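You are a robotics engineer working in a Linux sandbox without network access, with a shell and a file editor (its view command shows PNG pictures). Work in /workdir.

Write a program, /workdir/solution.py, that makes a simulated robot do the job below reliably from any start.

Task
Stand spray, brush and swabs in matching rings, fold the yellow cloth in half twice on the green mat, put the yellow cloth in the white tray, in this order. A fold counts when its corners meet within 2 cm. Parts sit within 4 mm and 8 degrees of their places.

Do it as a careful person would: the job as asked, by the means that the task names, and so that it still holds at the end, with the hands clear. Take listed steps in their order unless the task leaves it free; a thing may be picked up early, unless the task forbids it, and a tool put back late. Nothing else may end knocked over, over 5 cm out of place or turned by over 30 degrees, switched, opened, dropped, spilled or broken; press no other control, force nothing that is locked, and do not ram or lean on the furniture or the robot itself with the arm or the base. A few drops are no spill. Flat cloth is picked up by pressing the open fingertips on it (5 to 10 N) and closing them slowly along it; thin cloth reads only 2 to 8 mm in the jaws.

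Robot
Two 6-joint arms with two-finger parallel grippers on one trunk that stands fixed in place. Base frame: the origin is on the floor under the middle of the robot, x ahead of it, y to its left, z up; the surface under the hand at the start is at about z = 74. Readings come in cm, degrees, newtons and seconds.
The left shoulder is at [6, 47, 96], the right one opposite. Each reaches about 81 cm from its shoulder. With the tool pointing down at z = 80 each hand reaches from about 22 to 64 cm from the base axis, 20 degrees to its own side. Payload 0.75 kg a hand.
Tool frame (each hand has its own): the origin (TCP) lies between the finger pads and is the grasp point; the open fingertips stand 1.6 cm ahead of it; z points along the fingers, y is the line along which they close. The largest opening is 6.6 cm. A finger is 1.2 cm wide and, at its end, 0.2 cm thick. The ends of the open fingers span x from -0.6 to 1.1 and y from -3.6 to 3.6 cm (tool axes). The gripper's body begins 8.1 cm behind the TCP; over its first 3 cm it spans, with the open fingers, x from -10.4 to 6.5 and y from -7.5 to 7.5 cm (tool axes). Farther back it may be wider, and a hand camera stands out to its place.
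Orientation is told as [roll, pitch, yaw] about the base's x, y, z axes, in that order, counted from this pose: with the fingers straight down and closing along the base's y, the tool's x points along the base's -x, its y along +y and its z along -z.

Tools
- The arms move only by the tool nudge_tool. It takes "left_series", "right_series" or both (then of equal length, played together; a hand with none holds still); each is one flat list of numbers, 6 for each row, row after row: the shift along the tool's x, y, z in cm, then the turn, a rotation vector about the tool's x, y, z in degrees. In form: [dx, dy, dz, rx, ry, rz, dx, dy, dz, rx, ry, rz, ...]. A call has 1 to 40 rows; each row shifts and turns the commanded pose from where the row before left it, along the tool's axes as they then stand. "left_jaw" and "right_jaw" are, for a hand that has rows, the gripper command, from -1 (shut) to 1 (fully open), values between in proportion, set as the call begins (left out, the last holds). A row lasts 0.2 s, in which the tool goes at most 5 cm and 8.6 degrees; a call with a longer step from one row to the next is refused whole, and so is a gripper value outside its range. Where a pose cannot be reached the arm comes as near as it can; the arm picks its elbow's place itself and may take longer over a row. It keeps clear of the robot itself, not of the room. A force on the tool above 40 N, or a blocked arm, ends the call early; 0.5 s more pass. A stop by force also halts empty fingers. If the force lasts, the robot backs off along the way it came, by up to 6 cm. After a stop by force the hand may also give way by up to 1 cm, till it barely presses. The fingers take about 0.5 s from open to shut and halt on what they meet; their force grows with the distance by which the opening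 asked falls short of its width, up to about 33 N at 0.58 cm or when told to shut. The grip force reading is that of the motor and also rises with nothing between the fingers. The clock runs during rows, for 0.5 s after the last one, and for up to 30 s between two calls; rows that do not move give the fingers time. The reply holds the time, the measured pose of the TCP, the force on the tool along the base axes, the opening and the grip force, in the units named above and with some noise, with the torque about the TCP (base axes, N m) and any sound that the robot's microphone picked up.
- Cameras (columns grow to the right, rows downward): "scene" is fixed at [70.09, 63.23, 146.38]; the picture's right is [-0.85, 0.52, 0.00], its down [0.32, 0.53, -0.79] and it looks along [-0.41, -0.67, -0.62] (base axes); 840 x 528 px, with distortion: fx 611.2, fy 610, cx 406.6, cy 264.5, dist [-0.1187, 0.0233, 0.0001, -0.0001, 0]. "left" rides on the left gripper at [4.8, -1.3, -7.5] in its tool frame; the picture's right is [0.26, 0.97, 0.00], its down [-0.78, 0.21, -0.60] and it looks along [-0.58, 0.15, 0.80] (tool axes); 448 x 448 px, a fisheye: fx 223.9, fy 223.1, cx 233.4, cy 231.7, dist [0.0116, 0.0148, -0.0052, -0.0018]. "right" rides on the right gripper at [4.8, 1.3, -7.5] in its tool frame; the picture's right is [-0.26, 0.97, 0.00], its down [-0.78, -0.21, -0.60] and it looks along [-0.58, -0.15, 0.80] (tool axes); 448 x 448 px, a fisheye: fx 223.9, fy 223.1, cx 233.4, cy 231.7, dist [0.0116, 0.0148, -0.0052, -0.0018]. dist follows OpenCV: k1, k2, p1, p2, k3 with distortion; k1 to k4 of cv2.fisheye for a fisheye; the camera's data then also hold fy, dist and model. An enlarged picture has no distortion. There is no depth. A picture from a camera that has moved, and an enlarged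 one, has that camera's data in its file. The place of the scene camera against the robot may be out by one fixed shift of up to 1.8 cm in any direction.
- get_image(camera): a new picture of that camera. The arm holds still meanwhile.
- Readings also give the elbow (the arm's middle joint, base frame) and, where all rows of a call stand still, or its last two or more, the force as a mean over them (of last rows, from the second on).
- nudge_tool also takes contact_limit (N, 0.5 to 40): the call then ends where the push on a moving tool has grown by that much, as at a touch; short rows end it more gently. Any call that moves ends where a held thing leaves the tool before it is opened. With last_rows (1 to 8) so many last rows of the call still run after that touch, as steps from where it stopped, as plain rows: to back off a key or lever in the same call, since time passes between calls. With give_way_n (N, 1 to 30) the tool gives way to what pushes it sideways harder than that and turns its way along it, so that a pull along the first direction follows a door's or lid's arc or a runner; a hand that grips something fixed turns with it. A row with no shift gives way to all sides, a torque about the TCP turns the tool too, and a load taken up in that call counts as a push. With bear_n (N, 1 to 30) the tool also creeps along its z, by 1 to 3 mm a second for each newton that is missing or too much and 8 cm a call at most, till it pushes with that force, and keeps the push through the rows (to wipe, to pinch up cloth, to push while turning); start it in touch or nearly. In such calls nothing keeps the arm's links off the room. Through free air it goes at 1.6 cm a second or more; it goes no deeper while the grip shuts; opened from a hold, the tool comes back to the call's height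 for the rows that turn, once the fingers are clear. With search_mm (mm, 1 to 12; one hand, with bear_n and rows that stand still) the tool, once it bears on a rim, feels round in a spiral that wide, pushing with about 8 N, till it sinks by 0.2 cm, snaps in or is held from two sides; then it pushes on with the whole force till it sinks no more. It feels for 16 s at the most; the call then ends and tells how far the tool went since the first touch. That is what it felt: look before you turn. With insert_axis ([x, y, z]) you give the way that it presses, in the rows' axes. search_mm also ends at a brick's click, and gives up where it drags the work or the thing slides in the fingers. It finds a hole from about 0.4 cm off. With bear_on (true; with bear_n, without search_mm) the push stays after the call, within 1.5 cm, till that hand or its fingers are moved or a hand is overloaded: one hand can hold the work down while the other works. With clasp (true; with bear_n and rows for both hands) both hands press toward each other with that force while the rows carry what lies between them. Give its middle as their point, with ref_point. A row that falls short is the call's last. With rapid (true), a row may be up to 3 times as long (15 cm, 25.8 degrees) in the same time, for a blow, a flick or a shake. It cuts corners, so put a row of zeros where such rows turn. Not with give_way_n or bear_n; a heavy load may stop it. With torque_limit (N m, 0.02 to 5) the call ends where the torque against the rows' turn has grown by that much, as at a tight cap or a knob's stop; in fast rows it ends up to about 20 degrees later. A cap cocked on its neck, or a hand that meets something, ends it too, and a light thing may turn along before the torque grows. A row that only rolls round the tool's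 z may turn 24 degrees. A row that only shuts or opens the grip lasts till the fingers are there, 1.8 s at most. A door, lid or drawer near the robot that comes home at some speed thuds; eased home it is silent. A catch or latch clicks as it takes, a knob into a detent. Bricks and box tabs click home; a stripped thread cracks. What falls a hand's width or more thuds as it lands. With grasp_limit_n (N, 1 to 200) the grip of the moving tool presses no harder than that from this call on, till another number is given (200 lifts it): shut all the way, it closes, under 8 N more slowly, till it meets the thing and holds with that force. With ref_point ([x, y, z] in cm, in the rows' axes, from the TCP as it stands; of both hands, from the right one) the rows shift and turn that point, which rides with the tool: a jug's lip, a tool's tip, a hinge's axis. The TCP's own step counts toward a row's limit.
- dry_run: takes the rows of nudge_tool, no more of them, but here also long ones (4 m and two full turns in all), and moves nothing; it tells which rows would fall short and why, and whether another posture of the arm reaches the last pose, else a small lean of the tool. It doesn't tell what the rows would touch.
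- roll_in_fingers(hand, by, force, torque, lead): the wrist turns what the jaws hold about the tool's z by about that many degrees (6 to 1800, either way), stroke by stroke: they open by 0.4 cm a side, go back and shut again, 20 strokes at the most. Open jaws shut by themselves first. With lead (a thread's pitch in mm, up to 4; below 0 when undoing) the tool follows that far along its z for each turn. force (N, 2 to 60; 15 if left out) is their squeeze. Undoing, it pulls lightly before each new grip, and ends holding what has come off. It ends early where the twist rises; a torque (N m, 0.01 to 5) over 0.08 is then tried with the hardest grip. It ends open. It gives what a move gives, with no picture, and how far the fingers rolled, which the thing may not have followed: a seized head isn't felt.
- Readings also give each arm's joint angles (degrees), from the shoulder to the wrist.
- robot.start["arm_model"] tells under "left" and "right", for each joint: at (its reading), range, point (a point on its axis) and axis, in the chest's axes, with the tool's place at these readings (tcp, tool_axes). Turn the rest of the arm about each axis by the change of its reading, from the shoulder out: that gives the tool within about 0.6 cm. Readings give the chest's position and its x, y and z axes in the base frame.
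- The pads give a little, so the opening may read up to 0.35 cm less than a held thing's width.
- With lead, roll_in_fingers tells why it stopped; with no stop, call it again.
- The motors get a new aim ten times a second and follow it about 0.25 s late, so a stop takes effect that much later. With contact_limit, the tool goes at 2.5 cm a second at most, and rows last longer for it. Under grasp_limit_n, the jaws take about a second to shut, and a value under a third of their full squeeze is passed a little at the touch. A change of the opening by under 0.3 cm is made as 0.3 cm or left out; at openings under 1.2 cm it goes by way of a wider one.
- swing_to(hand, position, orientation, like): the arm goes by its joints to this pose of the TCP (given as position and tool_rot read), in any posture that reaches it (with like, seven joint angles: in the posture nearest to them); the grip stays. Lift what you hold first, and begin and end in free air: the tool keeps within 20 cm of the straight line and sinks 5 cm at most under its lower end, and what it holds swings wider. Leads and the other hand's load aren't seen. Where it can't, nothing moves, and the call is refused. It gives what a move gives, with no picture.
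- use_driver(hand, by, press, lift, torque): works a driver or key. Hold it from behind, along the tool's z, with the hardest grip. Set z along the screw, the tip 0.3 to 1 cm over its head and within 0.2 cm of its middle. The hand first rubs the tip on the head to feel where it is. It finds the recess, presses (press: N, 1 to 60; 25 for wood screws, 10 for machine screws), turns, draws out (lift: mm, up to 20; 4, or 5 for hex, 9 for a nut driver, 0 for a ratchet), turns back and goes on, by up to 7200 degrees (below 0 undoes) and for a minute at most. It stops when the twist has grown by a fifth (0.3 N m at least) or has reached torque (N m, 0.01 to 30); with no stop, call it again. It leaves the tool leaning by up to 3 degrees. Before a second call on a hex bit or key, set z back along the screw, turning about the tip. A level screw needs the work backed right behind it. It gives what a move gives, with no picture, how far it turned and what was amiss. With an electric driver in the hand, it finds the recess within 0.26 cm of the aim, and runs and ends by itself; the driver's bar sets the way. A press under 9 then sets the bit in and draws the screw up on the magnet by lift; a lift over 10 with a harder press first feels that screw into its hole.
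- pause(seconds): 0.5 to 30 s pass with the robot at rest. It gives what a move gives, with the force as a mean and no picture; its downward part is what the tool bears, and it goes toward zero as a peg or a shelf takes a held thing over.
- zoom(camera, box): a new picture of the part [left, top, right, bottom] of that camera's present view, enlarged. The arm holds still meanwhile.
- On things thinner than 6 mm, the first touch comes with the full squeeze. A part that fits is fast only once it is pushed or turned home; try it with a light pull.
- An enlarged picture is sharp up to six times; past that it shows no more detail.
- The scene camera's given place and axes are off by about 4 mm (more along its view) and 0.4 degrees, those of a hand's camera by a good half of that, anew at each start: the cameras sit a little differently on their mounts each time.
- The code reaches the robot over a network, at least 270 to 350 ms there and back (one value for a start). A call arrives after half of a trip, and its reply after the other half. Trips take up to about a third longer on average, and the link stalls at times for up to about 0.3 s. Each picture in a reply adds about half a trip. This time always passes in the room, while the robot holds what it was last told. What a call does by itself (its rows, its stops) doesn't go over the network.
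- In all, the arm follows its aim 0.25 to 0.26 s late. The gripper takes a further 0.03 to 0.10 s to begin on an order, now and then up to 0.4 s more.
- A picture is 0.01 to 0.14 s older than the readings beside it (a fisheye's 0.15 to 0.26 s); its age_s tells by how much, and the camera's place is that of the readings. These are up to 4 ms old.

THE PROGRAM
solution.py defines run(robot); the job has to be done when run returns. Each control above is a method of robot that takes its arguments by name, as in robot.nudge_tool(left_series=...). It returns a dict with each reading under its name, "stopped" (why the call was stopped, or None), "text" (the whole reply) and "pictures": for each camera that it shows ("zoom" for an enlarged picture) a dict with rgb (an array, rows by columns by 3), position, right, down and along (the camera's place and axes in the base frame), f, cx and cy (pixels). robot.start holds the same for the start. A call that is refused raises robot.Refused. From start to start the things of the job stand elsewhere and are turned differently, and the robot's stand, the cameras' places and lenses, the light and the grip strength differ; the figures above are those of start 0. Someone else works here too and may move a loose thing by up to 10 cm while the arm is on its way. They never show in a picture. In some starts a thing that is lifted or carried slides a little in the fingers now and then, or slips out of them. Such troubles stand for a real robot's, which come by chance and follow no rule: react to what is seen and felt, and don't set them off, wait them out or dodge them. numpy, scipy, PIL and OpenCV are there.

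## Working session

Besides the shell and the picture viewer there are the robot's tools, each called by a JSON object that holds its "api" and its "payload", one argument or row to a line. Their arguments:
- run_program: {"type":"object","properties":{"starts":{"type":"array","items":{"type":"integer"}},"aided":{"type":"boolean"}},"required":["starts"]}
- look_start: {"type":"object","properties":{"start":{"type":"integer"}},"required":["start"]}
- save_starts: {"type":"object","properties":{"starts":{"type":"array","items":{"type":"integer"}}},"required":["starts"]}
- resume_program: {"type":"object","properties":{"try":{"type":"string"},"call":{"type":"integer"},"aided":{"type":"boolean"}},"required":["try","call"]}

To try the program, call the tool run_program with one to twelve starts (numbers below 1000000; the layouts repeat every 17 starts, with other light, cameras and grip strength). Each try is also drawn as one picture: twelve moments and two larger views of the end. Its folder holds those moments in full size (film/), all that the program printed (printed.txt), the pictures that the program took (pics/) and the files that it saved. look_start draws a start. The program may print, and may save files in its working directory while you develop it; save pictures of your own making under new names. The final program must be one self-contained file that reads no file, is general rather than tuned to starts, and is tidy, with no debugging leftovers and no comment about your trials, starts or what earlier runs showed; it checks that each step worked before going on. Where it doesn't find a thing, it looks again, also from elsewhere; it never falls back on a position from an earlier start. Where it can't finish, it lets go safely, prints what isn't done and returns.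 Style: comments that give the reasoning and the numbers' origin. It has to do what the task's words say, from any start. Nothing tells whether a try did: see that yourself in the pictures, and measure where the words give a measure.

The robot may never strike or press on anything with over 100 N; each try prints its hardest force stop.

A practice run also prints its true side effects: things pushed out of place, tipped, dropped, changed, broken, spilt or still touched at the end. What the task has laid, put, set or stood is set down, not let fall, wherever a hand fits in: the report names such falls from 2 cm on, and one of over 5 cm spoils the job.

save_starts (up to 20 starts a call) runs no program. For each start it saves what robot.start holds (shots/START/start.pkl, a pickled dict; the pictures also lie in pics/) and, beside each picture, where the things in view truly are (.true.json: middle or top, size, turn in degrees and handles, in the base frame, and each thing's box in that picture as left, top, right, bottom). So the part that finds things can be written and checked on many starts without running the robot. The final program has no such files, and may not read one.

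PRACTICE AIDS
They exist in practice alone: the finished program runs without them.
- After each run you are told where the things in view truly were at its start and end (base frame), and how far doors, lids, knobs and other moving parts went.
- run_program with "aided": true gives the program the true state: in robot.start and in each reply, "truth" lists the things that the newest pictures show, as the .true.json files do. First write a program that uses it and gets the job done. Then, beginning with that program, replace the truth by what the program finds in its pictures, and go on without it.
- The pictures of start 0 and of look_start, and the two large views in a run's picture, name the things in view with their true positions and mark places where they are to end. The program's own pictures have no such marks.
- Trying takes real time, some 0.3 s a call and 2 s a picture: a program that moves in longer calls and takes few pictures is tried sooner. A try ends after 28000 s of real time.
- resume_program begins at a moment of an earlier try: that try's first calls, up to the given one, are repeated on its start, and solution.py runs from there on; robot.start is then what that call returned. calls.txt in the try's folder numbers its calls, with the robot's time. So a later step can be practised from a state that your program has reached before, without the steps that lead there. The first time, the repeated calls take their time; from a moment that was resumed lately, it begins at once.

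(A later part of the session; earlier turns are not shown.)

```bash
cd /workdir/src; cat h_fold.py; cat z_main.py z_cloth.py
```

```text
def CORNERS(rig, look=True):  # dbg
    if look and LOG.truth: rig.look()  # dbg
    return np.array(TRUE('yellow cloth')) if LOG.truth else np.zeros((4, 3))  # dbg
def STACK(rig, tag, a, look=True):  # dbg
    k = CORNERS(rig, look)[[0, 3, 2, 1]]; d = (k - k[0]) @ np.array([a, np.cross(a, UP), UP]).T  # dbg
    P(tag, 'a', d[1:, 0].round(1), 'b', d[1:, 1].round(1), 'z', d[2:, 2].round(1), 'max %.1f' % max(length(p - q) for p in k for q in k), 'c0', k[0]); return d  # dbg
# ---------------------------------------------------------------- folding the cloth and putting it away

HALF_CLOTH = 16.15   # the cloth is 32.3 cm square
MEET = 2.0           # the task's measure for the corners of a fold
NIP = 4.4            # from 3.8 cm apart the fingers may raise no ridge, from 5 cm one beside their middle
# The inner layer takes the shorter way round the second crease, so it ends 1.1 to 1.4 cm beyond the outer one
# (measured). The four corners lie closest if the first fold's top layer is laid a little to the left, and the
# second fold's top corner stops short of it.
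LEAD, SHORT = 0.35, 0.95
SWING_END = MAT_TOP + 3.3   # the tips' height at the end of the second fold: over the ridge that the first nip left


class Folder(Fingers):
    def see(self, layers):
        """The cloth's outline, from both hands' cameras and the scene camera, nearer or higher if need be."""
        bench, rig = self.bench, self.rig
        for ahead, height in ((-5 if layers > 1 else -11, 20), (-14, 28), (2, 24)):
            bench.travel({hand: hand.within_reach((bench.mat.middle + [ahead, 15 * hand.side, height], tool_axes(0)))
                          for hand in rig.hands}, jaws={hand: 0 for hand in rig.hands}, step=4.0)
            views = [bench.locate(hand) for hand in rig.hands] + [rig.look()]
            outline = cloth_outline(views, bench.mat, MAT_TOP + layers * LAYER)
            if outline is not None:
                LOG.keep('see', *views); P('SEE', layers, Sheet(outline).size, Sheet(outline).middle[:2], round(bearing(Sheet(outline).away), 1))  # dbg
                return Sheet(outline), views
        raise Trouble("the yellow cloth was not found")

    def watch(self, hand, corner, side):
        """Post a hand's camera over a far corner and a little outside it, from where the layers' edges show."""
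        self.bench.travel({hand: hand.within_reach((corner + [5, 6 * side, 16], tool_axes(0)))},
                          jaws={hand: 0}, step=4.0)
        return self.bench.locate(hand)

    # ---- The first fold. The far corners lie at the end of the arms' reach, so the cloth is taken by its
    # middle line instead: it hangs in two equal halves, and is laid down toward the robot.

    def nip_stance(self, hand, corners, rim):
        """The stance across the middle of a side edge, as near to that edge as the things in the tray allow."""
        along = unit(corners[1] - corners[0])
        out, middle = np.cross(UP, along) * hand.side, corners.mean(0)
        middle = middle + along * V['bias'][int(hand.side < 0)]  # dbg
        for inset in np.arange(1.3, 5, 0.3):
            spot = middle + out * ((rim - middle) @ out - inset) - along * NIP / 2
            t = Touch(hand, at_height(spot, MAT_TOP + LAYER), along, -90 * hand.side)
            room = clearance(t.pose(t.middle(NIP), t.axes), NIP, self.bench.obstacles())
            if room > 1.3:
                break
        P('  stance', hand.name, round(inset, 1), round(room, 1), t.lean)  # dbg
        return t

    def nip(self, sheet, hands):
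        """Nip the cloth at the side edges of some hands. Returns the touches that hold it."""
        sides = [[0, 3] if hand.side > 0 else [1, 2] for hand in hands]
        rims = [sheet.rim(sheet.corners[side].mean(0), sheet.left * hand.side) for hand, side in zip(hands, sides)]
        views = self.hover(list(map(self.nip_stance, hands, sheet.corners[sides, :], rims)), NIP, 7.0, shut=True)
        touches = []
        for hand, side, rim, view in zip(hands, sides, rims, views):
            corners = [outermost(view, sheet.corners[k], sum(sheet.normals[k]), 2.0) for k in side]
            LOG.keep('hover1_' + hand.name, view)  # dbg
            rim = rim_in(view, rim, sheet.left * hand.side, 1.5)
            if rim is None or corners[0] is None or corners[1] is None:   # the cloth isn't where it was seen
                P('UNSEEN', hand.name, rim, corners)  # dbg
                return []
            touches.append(self.nip_stance(hand, np.array(corners) - tips_error(view, hand.pose), rim))
        self.press(touches, NIP, 8)   # the task's 5 to 10 N
        self.gather(touches, 8)
        self.lift(touches, 1.5)
        for t in touches: P('NIP', t.hand.name, NIP, round(V['bias'][int(t.hand.side < 0)] + t.miss, 2), t.hand.opening)  # dbg
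        return [t for t in touches if t.holds]

    def take_by_the_middle(self):
        """The touches of the left and the right hand. One that has caught the cloth waits while the other tries again."""
        held = []
        for _ in range(6):
            if not held:
                sheet, _ = self.see(1)
            held += self.nip(sheet, [hand for hand in self.rig.hands if hand not in hands_of(held)])
            V['bias'] = V['bias'] * 0  # dbg
            if len(held) == 2:
                return sorted(held, key=lambda t: -t.hand.side)
        raise Trouble("the cloth could not be picked up by its middle")

    def first_fold(self):
        mat = self.bench.mat
        touches = self.take_by_the_middle()
        away, left = heading(mat.yaw), heading(mat.yaw + 90)
        start = {t: t.point for t in touches}
        middle, span = sum(start.values()) / 2, level(start[touches[0]] - start[touches[1]])
        yaw = wrap(bearing(left) - bearing(span))
        # The spine goes 4.3 cm within the mat's near edge, and as far to the right as the mat allows, where
        # the right hand can follow all of it in the second fold.
        laid = mat.middle - away * 16.5 - left * np.clip(mat.middle[1] - 1, 0, 3) + UP * 0.6
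        # Each half hangs 13.7 cm below the tips. Setting out 5 cm beyond that draws both halves out straight.
        hung = laid + away * (13.7 + 5.0) + UP * (13.7 + 2)

        def lifted(t, share):
            return at_height(start[t], start[t][2] + share * (hung - start[t])[2]), t.axes

        def carried(t, share):
            rotation = turn(UP * yaw * share)
            point = middle + (hung - middle) * share + rotation @ span * t.hand.side / 2
            return at_height(point, hung[2]), rotation @ t.axes

        def lowered(t, share):
            point = hung + level(laid - hung) * share + UP * (laid - hung)[2] * share ** 1.4
            return point + left * length(span) / 2 * t.hand.side, turn(UP * yaw) @ t.axes

        self.follow(touches, lifted, np.linspace(0.2, 1, 5))
        self.follow(touches, carried, np.linspace(0.2, 1, 5), 1.5)
        self.follow(touches, lowered, np.linspace(0, 1, 13)[1:])
        P('LAID', [t.hand.opening for t in touches])  # dbg
        self.let_go(touches)

    def lips(self, sheet, hand, wide):
        """The top corner at a hand's end of the first fold, and the spine there. None if the corner doesn't show.

        Also returns how far that corner lies within the outline's side, and how far beyond the bottom layer.
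        """
        out, away, corner = sheet.left * hand.side, sheet.away, sheet.corners[3 if hand.side > 0 else 2]
        close = self.rig.enlarge(hand, self.watch(hand, corner, hand.side), [corner - out - away], 6)
        top = top_corner(close, corner, out, away)
        LOG.image(close.rgb, 'lip'); LOG.keep('lip_' + hand.name, close, corner=corner, out=out, away=away)  # dbg
        if top is None:
            P('  lips', hand.name, None)  # dbg
            return None

        def rim(view, point, way):
            seen = rim_in(view, sheet.rim(point, way), way, 1.5)
            return sheet.rim(point, way) if seen is None else seen

        within, short = ((rim(close, top - other * 2, way) - top) @ way for way, other in ((out, away), (away, out)))
        # A top layer that is too long hides the bottom one, but it makes the fold wider by half of its excess.
        # The nip's ridge takes up some 1.3 cm of that excess, and a width within 0.5 cm of right tells nothing.
        lip, spine = (rim(wide, corner - out * 3.5 - away * 8, way) for way in (away, -away))
        excess = 2 * ((lip - spine) @ away - HALF_CLOTH - 0.1)   # the crease bulges by 0.1 cm
        c = CORNERS(self.rig); k = 3 if hand.side > 0 else 2; P('  lips', hand.name, (np.array([sheet.left, sheet.away]) @ (c[k] - c[3 - k])).round(1), np.round([within, short, excess, 2 * ((top - spine) @ away - HALF_CLOTH)], 1))  # dbg
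        return top, spine, within, -short if short > 0.45 else (excess + 1.3) * (excess > 1.0)

    def square_up(self):
        """Check the first fold, and slide its top layer to rights. Returns the cloth as it then lies."""
        for rounds_left in range(7, -1, -1):
            sheet, views = self.see(2)
            ends = [self.lips(sheet, hand, view) for hand, view in zip(self.rig.hands, views)]
            if None in ends:
                continue
            tops, spines, within, beyond = zip(*ends)
            # The cloth is no true square: folded straight, its top layer lies about 0.75 cm to the right.
            miss = LEAD - (within[1] - within[0])
            good = max(np.abs(beyond)) < 0.8 and abs(miss) < 0.65
            if good or (rounds_left < 3 and max(np.hypot(beyond, miss)) < 1.5):
                return sheet
            # The cloth buckles ahead of a finger, so it is always drawn from the side that it is to go to.
            if max(beyond) > 0:
                # Too far back does no harm: a layer that falls short can be drawn exactly to its place.
                strokes = {hand: (spine + sheet.away * (excess + 4), -sheet.away * (excess + 1))
                           for hand, spine, excess in zip(self.rig.hands, spines, beyond) if excess > 0}
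            else:
                # Drawn sideways, the layer also turns, so that its leading corner loses a third of the way.
                turned = miss - 0.5 * (beyond[0] - beyond[1])
                strokes = {hand: (top - (sheet.left * hand.side + sheet.away) * 3,
                                  sheet.left * miss * 1.15 + sheet.away * (max(turned * hand.side, 0) / 3 - excess))
                           for hand, top, excess in zip(self.rig.hands, tops, beyond)}
            P('DRAG1', *[h.name[0] + str((np.array([sheet.left, sheet.away]) @ s[1]).round(1)) for h, s in strokes.items()])  # dbg
            self.drag(strokes, MAT_TOP + 2 * LAYER)
        raise Trouble("the corners of the first fold don't meet")

    # ---- The second fold. The right hand takes the right end of the spine, where it gets both layers. It
    # turns that corner over along a diagonal, and then swings it round to the left end of the spine, so that
    # the crease rolls on to the middle line and the free corners follow, drawn out flat.

    def pinch(self, hand, find_rim, rim, out, depth, layers, roll, force):
        """Pinch all layers at a folded edge: one fingertip pins them, the other sweeps in over the mat.

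        Returns the touch; None if the edge isn't where it was seen, or wasn't caught.
        """
        z = MAT_TOP + layers * LAYER * 0.8
        opening = (depth + 1.2) / np.cos(np.radians(roll))   # the outer tip lands 1.2 cm beside the cloth
        t = Touch(hand, at_height(rim - out * depth, z), out, 0, roll)
        view, = self.hover([t], opening)
        seen = find_rim(view)
        LOG.keep('hover_' + hand.name, view); P('  rim', None if seen is None else (seen - rim)[:2])  # dbg
        if seen is None:
            return None
        t.spot = at_height(seen - out * depth, z)
        self.press([t], opening, force)
        self.sweep([t], opening, force)
        self.lift([t], 1.0)
        P('PINCHED', t.lean, hand.opening, 'd %.1f' % ((seen - t.spot) @ out))  # dbg
        return t if t.holds else None

    def second_fold(self):
        rig = self.rig
        for _ in range(4):
            sheet = self.square_up()
            a, b = sheet.left, sheet.away
            spine = sheet.rim(sheet.middle, -b)
            left_end, right_end = (spine + a * ((sheet.rim(spine + b * 4, way) - spine) @ a) for way in (a, -a))
            out = -unit(a + b)

            def corner(view):
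                """Where the two edges cross, less the 0.5 cm by which the cloth is rounded off there."""
                side, near = rim_in(view, right_end + b * 3.5, -a, 1.5), rim_in(view, right_end + a * 3.5, -b, 1.5)
                return None if side is None or near is None else side + b * ((near - side) @ b) - out * 0.5

            whole = self.watch(rig.left, sheet.corners[3], 1)
            bottom = outermost(rig.enlarge(rig.left, whole, [sheet.corners[3]], 6), sheet.corners[3], a + b, 2.0)
            c0 = CORNERS(rig)  # dbg
            t = None if bottom is None else self.pinch(rig.right, corner, right_end - out * 0.5, out, *V['p2'])
            c = CORNERS(rig) - c0; P('SHEAR', V['p2'], (np.array([a, b]) @ c[1]).round(1), (np.array([a, b]) @ c[2]).round(1), (np.array([a, b]) @ (c0[2] - c0[1])).round(1))  # dbg
            if t:
                break
        else:
            raise Trouble("the cloth could not be gripped for the second fold")

        axes = self.swing(t, level(left_end + right_end) / 2, a, b)
        for _ in range(7):
            top, outer = self.stack_corner(rig.left, whole, bottom - a, a, b)
            if top is None:
                break
            short, beyond = (bottom - top) @ a - SHORT, (top - bottom) @ b
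            if (outer - bottom) @ a > 0.25:   # the inner layer already peeps out over the bottom one
                short = min(short, 0.5 - (outer - bottom) @ a)
            P('  top', np.round([(top - bottom) @ a, beyond, (outer - bottom) @ a], 1))  # dbg
            if short < 0.5 and abs(beyond) < 0.5:
                break
            # The corner goes up to 1.6 times as far as the hand, and cloth can be drawn on but not pushed back.
            # The top half pivots at the crease's far end: what the corner lies too far away, a turn takes back.
            axes = turn(-UP * np.degrees(0.6 * beyond / HALF_CLOTH)) @ axes
            goal = at_height(t.point + 0.6 * (a * max(short, 0) - (a + b) * beyond), SWING_END)
            rig.move({t.hand: [t.within_reach(goal, axes)]}, step=0.5, hold=1)
        if not t.holds:
            raise Trouble("the cloth slipped out of the fingers in the second fold")
        rig.move({t.hand: [t.within_reach(at_height(t.point, MAT_TOP + 1.8), axes)]}, step=0.5)
        self.let_go([t])
        self.bench.travel({rig.right: self.bench.parked(rig.right)}, step=4.0)
        self.even_up(rig.left, bottom, a, b)

    def stack_corner(self, hand, whole, guess, a, b):
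        """The top corner of the twice folded cloth and the corner that lies farthest out along a; or None, None."""
        close = self.rig.enlarge(hand, whole, [guess], 6.5)
        top = top_corner(close, guess, a, b)
        outer = None if top is None else outermost(close, top + a * 1.5, a + b / 2, 4.0)
        LOG.keep('top', close, bottom=guess + a); LOG.image(close.rgb, 'top'); STACK(self.rig, 'TOP', a)  # dbg
        return (None, None) if outer is None else (top, outer)

    def even_up(self, hand, corner, a, b):
        """Check that the four corners meet, and draw the top one out if it falls short of the others."""
        apart = np.inf
        for attempt in range(4):
            whole = self.watch(hand, corner + (a + b) * (attempt if apart == np.inf else 0), 1)
            top, outer = self.stack_corner(hand, whole, corner - a, a, b)
            if top is None:
                continue
            before, apart = apart, length(outer - top) - 0.15   # an edge's shadow begins that far within it
            P('EVEN', np.round([(outer - top) @ a, (outer - top) @ b], 1))  # dbg
            # Once the crease has no slack left, a stroke takes the lower layers along, and does no good.
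            if apart < MEET - 0.2 or apart > before - 0.4 or attempt == 3:
                break
            self.drag({hand: (top - (a + b) * 3, unit(outer - top) * (apart - 1))}, corner[2] + 2 * LAYER)
        if apart > MEET + 0.2:
            raise Trouble("the four corners of the cloth were not seen to meet")

    def swing(self, t, hinge, a, b):
        """Turn the gripped corner over and swing it round the middle of the spine. Returns the hand's last axes."""
        grip, low, high = level(t.spot), t.point[2], MAT_TOP + 2.3   # the tips keep the pinched corner over the cloth

        def image(angle):
            """The grip mirrored in a crease at an angle to the middle line, with slack at first and a pull at last."""
            normal = turn(-UP * angle) @ a
            return grip + normal * (2 * (hinge - grip) @ normal + np.interp(angle, [0, 45], [0.8, -1.0]))

        def over(t, x):
            share = (1 - np.cos(np.pi * x)) / 2
            height = low + (high - low) * share + 6 * np.sin(np.pi * x)
            return grip + (image(45) - grip) * share + UP * height, t.rolled(t.roll * (1 - share), share)

        def swung(t, angle):
            height = high + (SWING_END - high) * smooth_step((20 - angle) / 14)
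            return image(angle) + UP * height, turn(UP * (90 - 2 * angle)) @ t.rolled(0, 1)

        # It stops 3 degrees early: cloth can be drawn on to its place, but not pushed back.
        self.follow([t], over, np.linspace(0.05, 1, 20))
        self.follow([t], swung, np.linspace(43, 3, 20))
        return swung(t, 3)[1]

    # ---- Into the tray. A folded cloth that hangs falls open, so it is drawn by its last fold, which holds
    # all four layers: along the mat, over the tray's wall and down into the well.

    def put_in_tray(self):
        bench, rig, hand = self.bench, self.rig, self.rig.right
        # A steep roll gets the outer finger under the stack, so that no layer is drawn in more than the others.
        # If that catches nothing, the grip goes deeper and flatter.
        for depth, roll, force in ((1.3, 40, 4), (1.6, 30, 5), (2.0, 20, 6), (2.4, 12, 7), (2.9, 10, 7)):
            sheet, _ = self.see(4)
            bench.travel({rig.left: bench.parked(rig.left)}, step=4.0)
            bench.find_tray()
            out, extent = -sheet.left, (sheet.outline - sheet.middle) @ sheet.away
            rim = sheet.rim(sheet.middle + sheet.away * (extent.max() + extent.min()) / 2, out)
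            t = self.pinch(hand, lambda view: rim_in(view, rim, out, 2.0), rim, out, depth, 4, roll, force)
            if t is None:
                continue
            STACK(rig, 'GRIPPED', -out)  # dbg
            self.draw_in(t)
            self.let_go([t], 1.6)   # opened wider, the outer finger would push the tray's wall
            a, b = heading(bench.tray.yaw + 90), heading(bench.tray.yaw)
            STACK(rig, 'TRAY', a)  # dbg
            if LOG.truth: P('well', (np.array(LOG.truth['yellow cloth']['centre']) - bench.tray.well)[:2], 'top', LOG.truth['yellow cloth']['top_z'], 'tray moved', (np.array(TRUE('white tray')[0]) - bench.tray.middle)[:2])  # dbg
            if self.lies_in_well():
                return self.even_up(hand, at_height(bench.tray.well + (a + b) * 8, TRAY_FLOOR + 2 * LAYER), a, b)
        raise Trouble("the folded cloth could not be laid in the tray")

    def draw_in(self, t):
        tray = self.bench.tray
        onward = heading(tray.yaw - 90)
        end = at_height(tray.well + onward * 6.9, TRAY_FLOOR + 1.0)   # half the folded cloth, less what is gripped
        # The cloth trails its grip like a cart whose axle lies 11 cm behind. That point is led along a smooth
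        # curve, which ends square to the well; the hand keeps ahead of it along the tangent.
        trail, landing = 11, 5
        first, last = level(t.spot - t.out * trail), level(end - onward * (trail + landing))
        third = length(last - first) / 3
        knots = np.array([first, first + t.out * third, last - onward * third, last])

        def axes(way, share):
            """The roll goes over to -12 degrees, which keeps the outer finger off the tray's far wall."""
            return turn(UP * wrap(bearing(way) - bearing(t.out))) @ t.rolled(t.roll * (1 - share) - 12 * share, share)

        def drawn(t, x):
            weights = np.array([(1 - x) ** 2, 2 * x * (1 - x), x * x])
            way = unit(weights @ np.diff(knots, axis=0))
            point = weights @ (knots[:3] + x * np.diff(knots, axis=0))
            return at_height(point + way * trail, MAT_TOP + 3 + 4 * smooth_step(x / 0.6)), axes(way, x)

        def landed(t, x):
            return end - onward * landing * (1 - x) + UP * (MAT_TOP + 7 - end[2]) * (1 - x ** 1.4), axes(onward, 1)

        self.follow([t], drawn, np.linspace(0, 1, 21), 1.0)
        self.follow([t], landed, np.linspace(0.2, 1, 5), 1.0)

    def lies_in_well(self):
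        """Whether the middle of the well is covered, and no cloth hangs out over its walls."""
        bench, hand, tray = self.bench, self.rig.right, self.bench.tray
        bench.travel({hand: (at_height(tray.well, TABLE + 20), tool_axes(0))}, jaws={hand: 0})
        views = [bench.locate(hand), self.rig.look()]
        grid = table_grid(tray.well, WELL_SIZE / 2 + 3, 0.5)
        off_middle = np.abs((grid - tray.well) @ turn(UP * tray.yaw))[:, :2].max(1)
        shares = []
        for points in (grid[off_middle < 6] + UP, grid[off_middle > WELL_SIZE / 2 + 1.5] + UP * 2):
            shown = np.array([view.shows(points) for view in views])
            yellow = np.array([is_yellow(view.colours(points)) for view in views])
            shares.append((yellow & shown).any(0).mean())
        P('IN WELL', np.round(shares, 2)); LOG.keep('well', *views, well=tray.well, yaw=tray.yaw)  # dbg
        return shares[0] > 0.8 and shares[1] < 0.03


V = dict(bias=np.zeros(2), p2=(1.8, 2, 35, 4))  # dbg
# ---------------------------------------------------------------- the job

def run(robot):
    robot = LOG.wrap(robot)  # dbg
    bench = Bench(robot)
    standers, folder = [Stander(bench, item) for item in ITEMS], Folder(bench)
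    steps = [(f"stand the {stander.item.name} in its ring", stander.run) for stander in standers]
    steps += [("fold the cloth in half", folder.first_fold), ("fold it in half again", folder.second_fold),
              ("put it in the tray", folder.put_in_tray)]
    try:
        bench.survey()
        bench.travel({bench.left: bench.parked(bench.left)}, step=4.5)
        while steps:
            steps[0][1]()
            steps.pop(0)
        # The work on the cloth passes close to the rings.
        knocked = [stander.item.name for stander in standers if not stander.is_home()]
        print(f"Not done: no longer in its ring: {', '.join(knocked)}." if knocked else "The job is done.")
    except (Trouble, robot.Refused) as trouble:
        print(f"Stopped: {trouble}. Not done: {'; '.join(name for name, _ in steps)}.")
        P('Trouble', trouble)  # dbg
        for stander in standers:
            stander.put_back()
        folder.put_down()
    except Exception:  # dbg
        import traceback; P('Error', traceback.format_exc()[-900:].replace('\n', ' '))  # dbg
    if bench.mat:
        bench.travel({hand: bench.parked(hand) for hand in bench.rig.hands}, step=4.0)
    LOG.save()  # dbg
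V = dict(bias=np.random.default_rng(START).uniform(-0.7, 0.7, 2), p2=((1.8, 2, 35, 4), (2.9, 2, 30, 5))[VAR % 2])
def run(robot):
    robot = LOG.wrap(robot)
    bench = Bench(robot); f = Folder(bench); rig = bench.rig
    try:
        bench.survey()
        bench.find_tray()
        f.first_fold(); f.second_fold(); f.put_in_tray()
    except Trouble as trouble:
        P('Trouble', trouble)
    except Exception:
        import traceback; P('Error', traceback.format_exc()[-900:].replace('\n', ' '))
    LOG.save()
```

```bash
cd /workdir/src; cat e_bench.py f_items.py
```

```text
# ---------------------------------------------------------------- what is known of the bench

TRAVEL = TABLE + 16.5   # at this height of the TCP the whole hand clears the standing spray
GOOD_FIT = 0.55         # a right fit has 0.7 and more of its outline on edges, a wrong one under 0.5


class Bench:
    """Where the mat, the tray and the loose items were last seen, and the ways to look for them."""

    def __init__(self, robot):
        self.rig = Rig(robot)
        self.left, self.right = self.rig.hands
        self.mat = self.tray = None
        self.places = {}     # (foot, axis) of each item that isn't in its ring
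        self.filled = []     # the items that are

    def locate(self, hand, spread=(0.4, 1.5)):
        """Correct a hand's pose by what its camera sees of the mat; returns the corrected view."""
        view = self.rig.look(hand)
        about = hand.pose[0]
        shift, rotation, count = register(view, self.mat, about, spread)
        P('locate', hand.name, shift, turn_vector(rotation), count)  # dbg
        if count < 60:
            return view
        hand.correct(shift, rotation)
        return view.moved(shift, rotation, about)

    def survey(self):
        """Find the mat, and calibrate all three cameras on it."""
        scene = self.rig.look()
        self.mat = find_mat(scene)
        if self.mat is None:
            # The arms may hide it: with the hands apart, any of the cameras will do.
            self.rig.move({hand: [(np.array([32, 22 * hand.side, TABLE + 30]), tool_axes(0))] for hand in self.rig.hands})
            scene = self.rig.look()
            self.mat = find_mat(scene) or find_mat(self.rig.look(self.left)) or find_mat(self.rig.look(self.right))
        if self.mat is None:
            raise Trouble("the green mat was not found")
        self.rig.move({hand: [(self.mat.middle + [-10, 13 * hand.side, 18], tool_axes(0))] for hand in self.rig.hands},
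                      step=4.5, hold=1)
        for hand in self.rig.hands:
            self.locate(hand, (2.0, 5.0))
        # The arms know the base frame better than the scene camera does, so the mat is placed by them.
        common = at_height((self.left.shift + self.right.shift) / 2, 0)
        self.mat = Mat(self.mat.middle - common, self.mat.yaw)
        for hand in self.rig.hands:
            hand.correct(-common, np.eye(3))
        self.rig.scene_error = register(scene, self.mat, scene.eye, (2.0, 0.5))[:2]
        P('mat', self.mat.middle, self.mat.yaw, self.left.shift, self.right.shift)  # dbg

    def parked(self, hand):
        """A pose beside the mat's near corner, out of the other hand's way."""
        return self.mat.middle + [-15, 28 * hand.side, 22], tool_axes(0)

    def travel(self, poses, **options):
        """Take hands to poses by way of the travelling height."""
        def path(hand, goal):
            start, end = (hand.within_reach((at_height(pose[0], max(pose[0][2], TRAVEL)), pose[1]))
                          for pose in (hand.pose, goal))
            point, axes = blend(start, end, 0.5)
            # The shorter way round may lead through the end of the last joint; then take the other.
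            twists = [wrap(bearing(pose[1][:, 1]) - 90 - bearing(pose[0] - hand.shoulder))
                      for pose in (start, (point, axes), end)]
            if abs(twists[1] - (twists[0] + twists[2]) / 2) > 90:
                axes = axes @ turn(UP * 180)
            return [start, (point, axes), end, goal]

        stopped = self.rig.move({hand: path(hand, goal) for hand, goal in poses.items()}, hold=1, **options)
        stuck = [hand for hand, goal in poses.items() if length(hand.pose[0] - goal[0]) > 5]
        if stuck and not stopped:
            P('STUCK', [h.name for h in stuck])  # dbg
            for hand in stuck:
                self.rig.unwind(hand, self.parked(hand))
            self.rig.move({hand: path(hand, goal) for hand, goal in poses.items()}, hold=1, **options)

    def overview(self, spot):
        """Views of a spot from the right hand, above and in front of it, and from the scene camera."""
        hand = self.right
        yaw = bearing(spot - hand.shoulder)
        self.travel({hand: (at_height(spot, TABLE + 19) - heading(yaw) * 9, tool_axes(yaw, 25))},
                    jaws={hand: FULL_OPENING}, step=4.0)
        return [self.locate(hand), self.rig.look()]

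    def overviews(self, spot):
        """One overview after another: first of a spot, then of the places round it."""
        for offset in ((0, 0), (4, 13), (4, -13), (-14, 8), (-14, -14), (0, 0)):
            yield self.overview(spot + np.r_[offset, 0])

    def work_area(self):
        """The table as far as the right hand reaches."""
        grid = table_grid(self.right.shoulder, 80, 0.4)
        return grid[(length(grid - at_height(self.right.shoulder, TABLE)) < 80) & (grid[:, 0] > 20)]

    def find_tray(self):
        if not any(self.see_tray(views) for views in self.overviews(self.beyond_tray())):
            raise Trouble("the white tray was not found")

    def see_tray(self, views):
        """Follow the tray in the first view, the right hand's, or else look for it anew in all.

        Tells whether it was seen. If so, the hand's pose and that view are corrected by it.
        """
        about, fits = self.right.pose[0], []
        for anew in (False, True):
            guess = find_tray(views, self.work_area(), self.filled) if anew else self.tray
            if guess is not None:
                fits.append(guess.fitted(views[0], about))
                P('tray', anew, fits[-1][0].foot[:2], round(fits[-1][0].yaw, 1), round(fits[-1][3], 2), 'hand', fits[-1][1][2].round(2), turn_vector(fits[-1][2])[:2].round(1), TRUE('white tray'))  # dbg
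                if fits[-1][-1] > 0.75:
                    break
        tray, shift, rotation, fit = max(fits, key=lambda fitted: fitted[-1], default=(None, None, None, 0))
        if fit > GOOD_FIT:
            self.tray, views[0] = tray, views[0].moved(shift, rotation, about)
            self.right.correct(shift, rotation)
        return fit > GOOD_FIT

    def beyond_tray(self):
        """The spot from which the rings and the things behind them show in one picture."""
        self.tray = self.tray or find_tray([self.rig.look()], self.work_area(), self.filled)
        if self.tray is None:
            return self.mat.middle + [8, -MAT_SIZE * 0.8, 0]   # the right arm's own part of the table
        return self.tray.foot + heading(self.tray.yaw) * 8

    def see_items(self, views):
        """Note which items stand in their rings and where the others are; those not seen are forgotten."""
        grid = self.work_area()
        grid = grid[~self.tray.holds(grid, 0.5) & (length(grid - self.tray.foot) < 40)]
        self.places = {}
        for item in ITEMS:
            if item in self.filled:
                continue
            foot, mark = find_standing(views, item, grid)
            if mark > 0.3:
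                foot, _, fit = fit_item(views[:1], item, foot, UP, (1, 1, 0.3), 0.1, 0.8)
                P('found', item.name, foot, round(mark, 2), round(fit, 2), TRUE(NAMES[item.name]))  # dbg
                if fit > GOOD_FIT:
                    self.places[item] = foot, UP

    def obstacles(self, but=None):
        return np.concatenate([self.tray.surface()] + [item.surface(*place) for item, place in self.places.items()
                                                       if item is not but])


# ---------------------------------------------------------------- standing an item in its ring

PAD = np.array([0.0, 0.0, 0.6])   # the middle of the pads' flat ends, in the tool frame
SQUEEZE = 25                      # newtons: firm, and under the full 33 that could dent a thin tube


class Stander:
    """Takes one item with the right hand and stands it in its ring."""

    def __init__(self, bench, item):
        self.bench, self.rig, self.hand, self.item = bench, bench.rig, bench.right, item
        self.held = None     # foot and axis in the tool frame
        self.origin = None   # where its foot stood

    def run(self):
        for _ in range(6):
            if not self.find() or (self.pick() and self.insert() and self.is_home()):
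                self.bench.filled.append(self.item)
                return
            self.put_back()
        raise Trouble(f"the {self.item.name} could not be stood in the ring")

    def find(self):
        """Look for the item. Returns False if it turns out to stand in its ring."""
        for views in self.bench.overviews(self.bench.beyond_tray()):
            if self.bench.see_tray(views):
                self.bench.see_items(views)
                if self.item in self.bench.places:
                    return True
                if self.is_home():
                    return False
        raise Trouble(f"the {self.item.name} or the tray was not found")

    def grip_pose(self, foot, axes):
        return foot + UP * self.item.grip - axes @ PAD, axes

    def plan_grip(self, foot):
        """The axes and opening that leave most room round the upright item.

        The tool leans 25 degrees or more in the plane of its pads: that gives reach, keeps the pads along
        the item, lifts the housing over its top and shows its foot to the camera.
        """
        hand, others, radial = self.hand, self.bench.obstacles(self.item), bearing(foot - self.hand.shoulder)
        best = -np.inf, None, None
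        for yaw in radial + np.arange(-70, 71, 7):
            for lean in range(25, 55, 3):
                pose = self.grip_pose(foot, tool_axes(yaw, lean))
                if not (hand.reaches(pose) and hand.reaches(raised(pose, 8))):
                    continue
                for play in (1.1, 0.8, 0.5):
                    opening = 2 * (self.item.radius + play)
                    room = min(clearance(p, opening, others) for p in (pose, backed(pose, 2), backed(pose, 5)))
                    mark = min(room, 1.2) + 0.6 * play - 0.004 * abs(yaw - radial) - 0.015 * lean
                    if mark > best[0]:
                        best = mark, pose[1], opening
                        P_ = np.round([room, yaw, lean, play], 1)  # dbg
        if best[1] is None:
            raise Trouble(f"the {self.item.name} is out of reach")
        P('plan', self.item.name, P_)  # dbg
        return best[1:]

    def pick(self):
        """Close in on the item with a fresh look before each step, since it may have been moved."""
        hand, rig, item = self.hand, self.rig, self.item
        foot = self.bench.places[item][0]
        axes, opening = self.plan_grip(foot)
        self.bench.travel({hand: backed(self.grip_pose(foot, axes), 9)}, jaws={hand: opening})
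        for back, reach in ((3.0, 1.2), (0.0, 0.6), (0.0, 0.6)):
            foot, _, fit = fit_item([rig.look(hand)], item, foot, UP, (0.8, 0.8, 0.4), 0.5, reach)
            P('see', item.name, foot, round(fit, 2), TRUE(NAMES[item.name]))  # dbg
            if fit < GOOD_FIT:
                return self.withdraw(opening)
            pose = backed(self.grip_pose(foot, axes), back)
            if length(pose[0] - hand.pose[0]) > 1:
                rig.move({hand: [pose]}, step=1.5, hold=1)
            elif length(pose[0] - hand.pose[0]) > 0.4:
                # A short step gets lost in the joints' friction; coming down anew lands within 1 mm.
                rig.move({hand: [backed(pose, 2), pose]}, step=1.0, hold=1)
        self.held, self.origin = self.in_hand(foot, UP), at_height(foot, TABLE)
        rig.stay([hand], 4, jaws={hand: 0}, grasp_limit_n=SQUEEZE)
        SHOW('gripped', hand)  # dbg
        # The pads give, so the opening reads up to 0.35 cm under the item's width.
        return -0.5 < hand.opening - 2 * item.radius < 0.3 or self.withdraw(opening)

    def holding(self):
        """Also if it has slid down to its narrow top."""
        return self.held is not None and self.hand.opening > 1.0

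    def withdraw(self, opening):
        """Open and back out along the fingers, the way they came. Returns False, for a step that failed."""
        self.rig.stay([self.hand], 4, jaws={self.hand: opening})
        pose, self.held = self.hand.pose, None
        self.rig.move({self.hand: [raised(backed(pose, 2), 1), raised(backed(pose, 8), 2)]}, step=1.2)
        return False

    def in_hand(self, foot, axis):
        point, axes = self.hand.pose
        return (foot - point) @ axes, axis @ axes

    def in_world(self, pose=None):
        point, axes = pose or self.hand.pose
        return point + axes @ self.held[0], axes @ self.held[1]

    def see_held(self):
        """Measure how the item sits in the fingers now; it may have slid or turned in them."""
        item, (foot, axis) = self.item, self.in_world()
        view = self.rig.look(self.hand)
        grip, hinge = foot + axis * item.grip, self.hand.pose[1][:, 1]
        fits = []
        # It can only slide along itself and turn in the plane of the pads.
        for slid, turned in [(0, 0)] + [(s, t) for s in (0, 1, -1, 2, 3) for t in (0, -10, 10, -20, 20)][1:]:
            axis = turn(hinge * turned) @ self.in_world()[1]
            fits.append(fit_item([view], item, grip - axis * (item.grip + slid), axis, (0.4, 0.4, 0.4), 5.0, 0.8))
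            if fits[-1][2] > 0.85:
                break
        foot, axis, _ = max(fits, key=lambda fitted: fitted[2])
        close = self.rig.enlarge(self.hand, view, [foot, foot + axis * item.grip], item.radius + 0.4)
        foot, axis, fit = fit_item([close], item, foot, axis, (0.4, 0.4, 0.4), 5.0, 0.4)
        new = self.in_hand(foot, axis); P('held', item.name, len(fits), round(fit, 2), 'change', new[0] - self.held[0], np.degrees(new[1] - self.held[1]), TRUE(NAMES[item.name]))  # dbg
        if fit > GOOD_FIT:
            self.held = self.in_hand(foot, axis)

    def upright_pose(self, foot, yaw):
        """The pose, at about that yaw, in which the held item stands upright with its foot at a place."""
        axes = tool_axes(yaw, np.degrees(np.arctan2(-self.held[1][0], -self.held[1][2])))
        axes = turn_between(axes @ self.held[1], UP) @ axes
        return foot - axes @ self.held[0], axes

    def plan_release(self, foot):
        """The yaw that leaves most room to stand the held item at a place, open the fingers and leave."""
        hand, item = self.hand, self.item
        others, radial = self.bench.obstacles(item), bearing(foot - hand.shoulder)
        others = others[length((others - foot)[:, :2]) > item.rim + 0.1]

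        def mark(yaw):
            pose = self.upright_pose(foot, yaw)
            if not (hand.reaches(pose) and hand.reaches(raised(pose, 9))):
                return -np.inf
            room = min(clearance(p, 2 * item.radius + 1.4, others) for p in (pose, raised(pose, 3), backed(pose, 3)))
            return min(room, 1.5) - 0.01 * abs(yaw - radial)

        return max(radial + np.arange(-70, 71, 5), key=mark)

    def carry(self, place):
        """Bring the item over a place, no higher than the things on the way ask for. Tells if it is still held."""
        hand, item = self.hand, self.item
        self.yaw, others = self.plan_release(place), self.bench.obstacles(item)
        near = cKDTree(np.r_[others, others + UP * 2])   # it may slide 2 cm down in the fingers on the way
        for height in np.arange(7, 16.1, 1.5):
            start = raised(hand.pose, TABLE + height - self.in_world()[0][2])
            end = self.upright_pose(at_height(place, TABLE + height), self.yaw)
            way = [blend(start, end, share) for share in np.linspace(0, 1, 15)]
            if all(clearance(pose, hand.opening, others) > 1.5
                   and near.query(item.surface(*self.in_world(pose)))[0].min() > 1.2 for pose in way):
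                break
        P('carry', height, round(self.yaw))  # dbg
        self.rig.move({hand: [start, end]}, step=1.8, hold=1)
        return self.holding()

    def put_back(self):
        """Stand the item where it was taken from, if it is still in the fingers."""
        if self.holding() and self.carry(self.origin):
            P('PUT BACK')  # dbg
            self.see_held()
            self.lower(self.origin, [1.5], 0.8)
            self.rig.stay([self.hand], 10, bear_n=3, insert_axis=(-UP @ self.hand.pose[1]).tolist())
            self.rig.ease([self.hand])
            self.withdraw(2 * self.item.radius + 1.4)

    def see_ring(self):
        """The foot of the held item's ring, or None. The whole tray places it within 1 mm, a close look finer."""
        def unblocked(view):
            view.block(self.item.surface(*self.in_world()), margin=0.01 * view.f[0])
            return view

        views = [unblocked(self.rig.look(self.hand))]
        if not self.bench.see_tray(views):
            return None
        ring = self.bench.tray.ring(self.item)
        close = self.rig.enlarge(self.hand, views[0], [ring, ring + UP * RING_HEIGHT], self.item.rim + 0.6)
        x, fit = fit_edges([unblocked(close)], lambda x, view: self.item.ring_outline(ring + x, view.eye),
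                           (0.15, 0.15, 0.05), 0.3)
        P('  ring', ring, x, round(fit, 2))  # dbg
        return ring + x if fit > GOOD_FIT else ring

    def lower(self, foot, heights, step, **options):
        """Take the upright item's foot through some heights over a place; returns how far it stays above."""
        self.rig.move({self.hand: [self.upright_pose(foot + UP * h, self.yaw) for h in heights]},
                      step=step, hold=1, **options)
        return self.in_world()[0][2] - foot[2] - heights[-1]

    def insert(self):
        """Lower the item into its ring and let go.

        The ring leaves 0.75 mm of play, and the bevel of the item's foot finds it from 2 mm off. The hand's
        camera sees both, so its own error drops out. A foot that lands on the rim stays behind its aim; it
        is lifted, measured again and tried beside.
        """
        bench, item = self.bench, self.item
        self.carry(bench.tray.ring(item))
        for offset in [np.zeros(3)] * 2 + [heading(angle) * 0.17 for angle in (0, 180, 90, 270, 45, 225)]:
            if not self.holding():
                return False
            self.see_held()
            ring = self.see_ring()
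            if ring is None:
                # The tray has been moved: look from higher up, and go there.
                self.lower(self.in_world()[0], [TABLE + 13.5 - self.in_world()[0][2]], 1.8)
                if bench.see_tray([self.rig.look(self.hand), self.rig.look()]):
                    self.carry(bench.tray.ring(item))
                continue
            self.lower(ring + offset, [max(self.in_world()[0][2] - ring[2], RING_HEIGHT + 2), RING_HEIGHT + 1.2], 0.8)
            ring = self.see_ring()
            if ring is None:
                continue
            behind = self.lower(ring + offset, [RING_HEIGHT + 0.7, RING_HEIGHT - 0.7], 0.25, pressing=True)
            P('ENTER', item.name, offset[:2], self.in_world()[0] - ring, LOG.calls[-1]['right']['F'])  # dbg
            if behind < 0.45 and self.lower(ring, [1.2], 0.4, pressing=True) < 0.6:
                # If it sits high in the fingers, these stop over the rim and it slides down the last millimetres.
                tips = self.hand.pose[0] + finger_corners(self.hand.opening, 1) @ self.hand.pose[1].T
                lowest = max(RING_HEIGHT + 0.15 + self.in_world()[0][2] - tips[:, 2].min(), -0.2)
                behind = self.lower(ring, [lowest], 0.4, pressing=True)
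                P('HOME', self.in_world()[0] - ring, LOG.calls[-1]['right']['F'])  # dbg
                if behind + lowest < 1.2:
                    self.rig.ease([self.hand])
                    self.withdraw(2 * item.radius + 1.4)
                    return True
            self.lower(ring, [RING_HEIGHT + 2.4], 0.6)
        return False

    def is_home(self):
        """Whether the item shows over its ring. From 30 degrees above the table, the ring can't pass for it."""
        hand, item, ring = self.hand, self.item, self.bench.tray.ring(self.item)
        yaw, (colour, height) = bearing(ring - hand.shoulder), item.telltale
        self.bench.travel({hand: (at_height(ring, TABLE + 12) - heading(yaw) * 14, tool_axes(yaw, 30))},
                          jaws={hand: FULL_OPENING})
        # A patch on its front, wide enough for the hand's error in this other posture.
        patch = np.array([ring - heading(yaw) * item.radius + heading(yaw + 90) * side + UP * (height + rise)
                          for side in np.linspace(-1, 1, 5) for rise in (-0.5, 0, 0.5)])
        share = coloured([self.rig.look(hand)], colour, patch).mean()
        P('RESULT', self.item.name, round(share, 2), TRUE(NAMES[self.item.name]), TRUE('white tray'))  # dbg
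        return share > 0.15   # an item in its ring fills 0.3 of it and more
```

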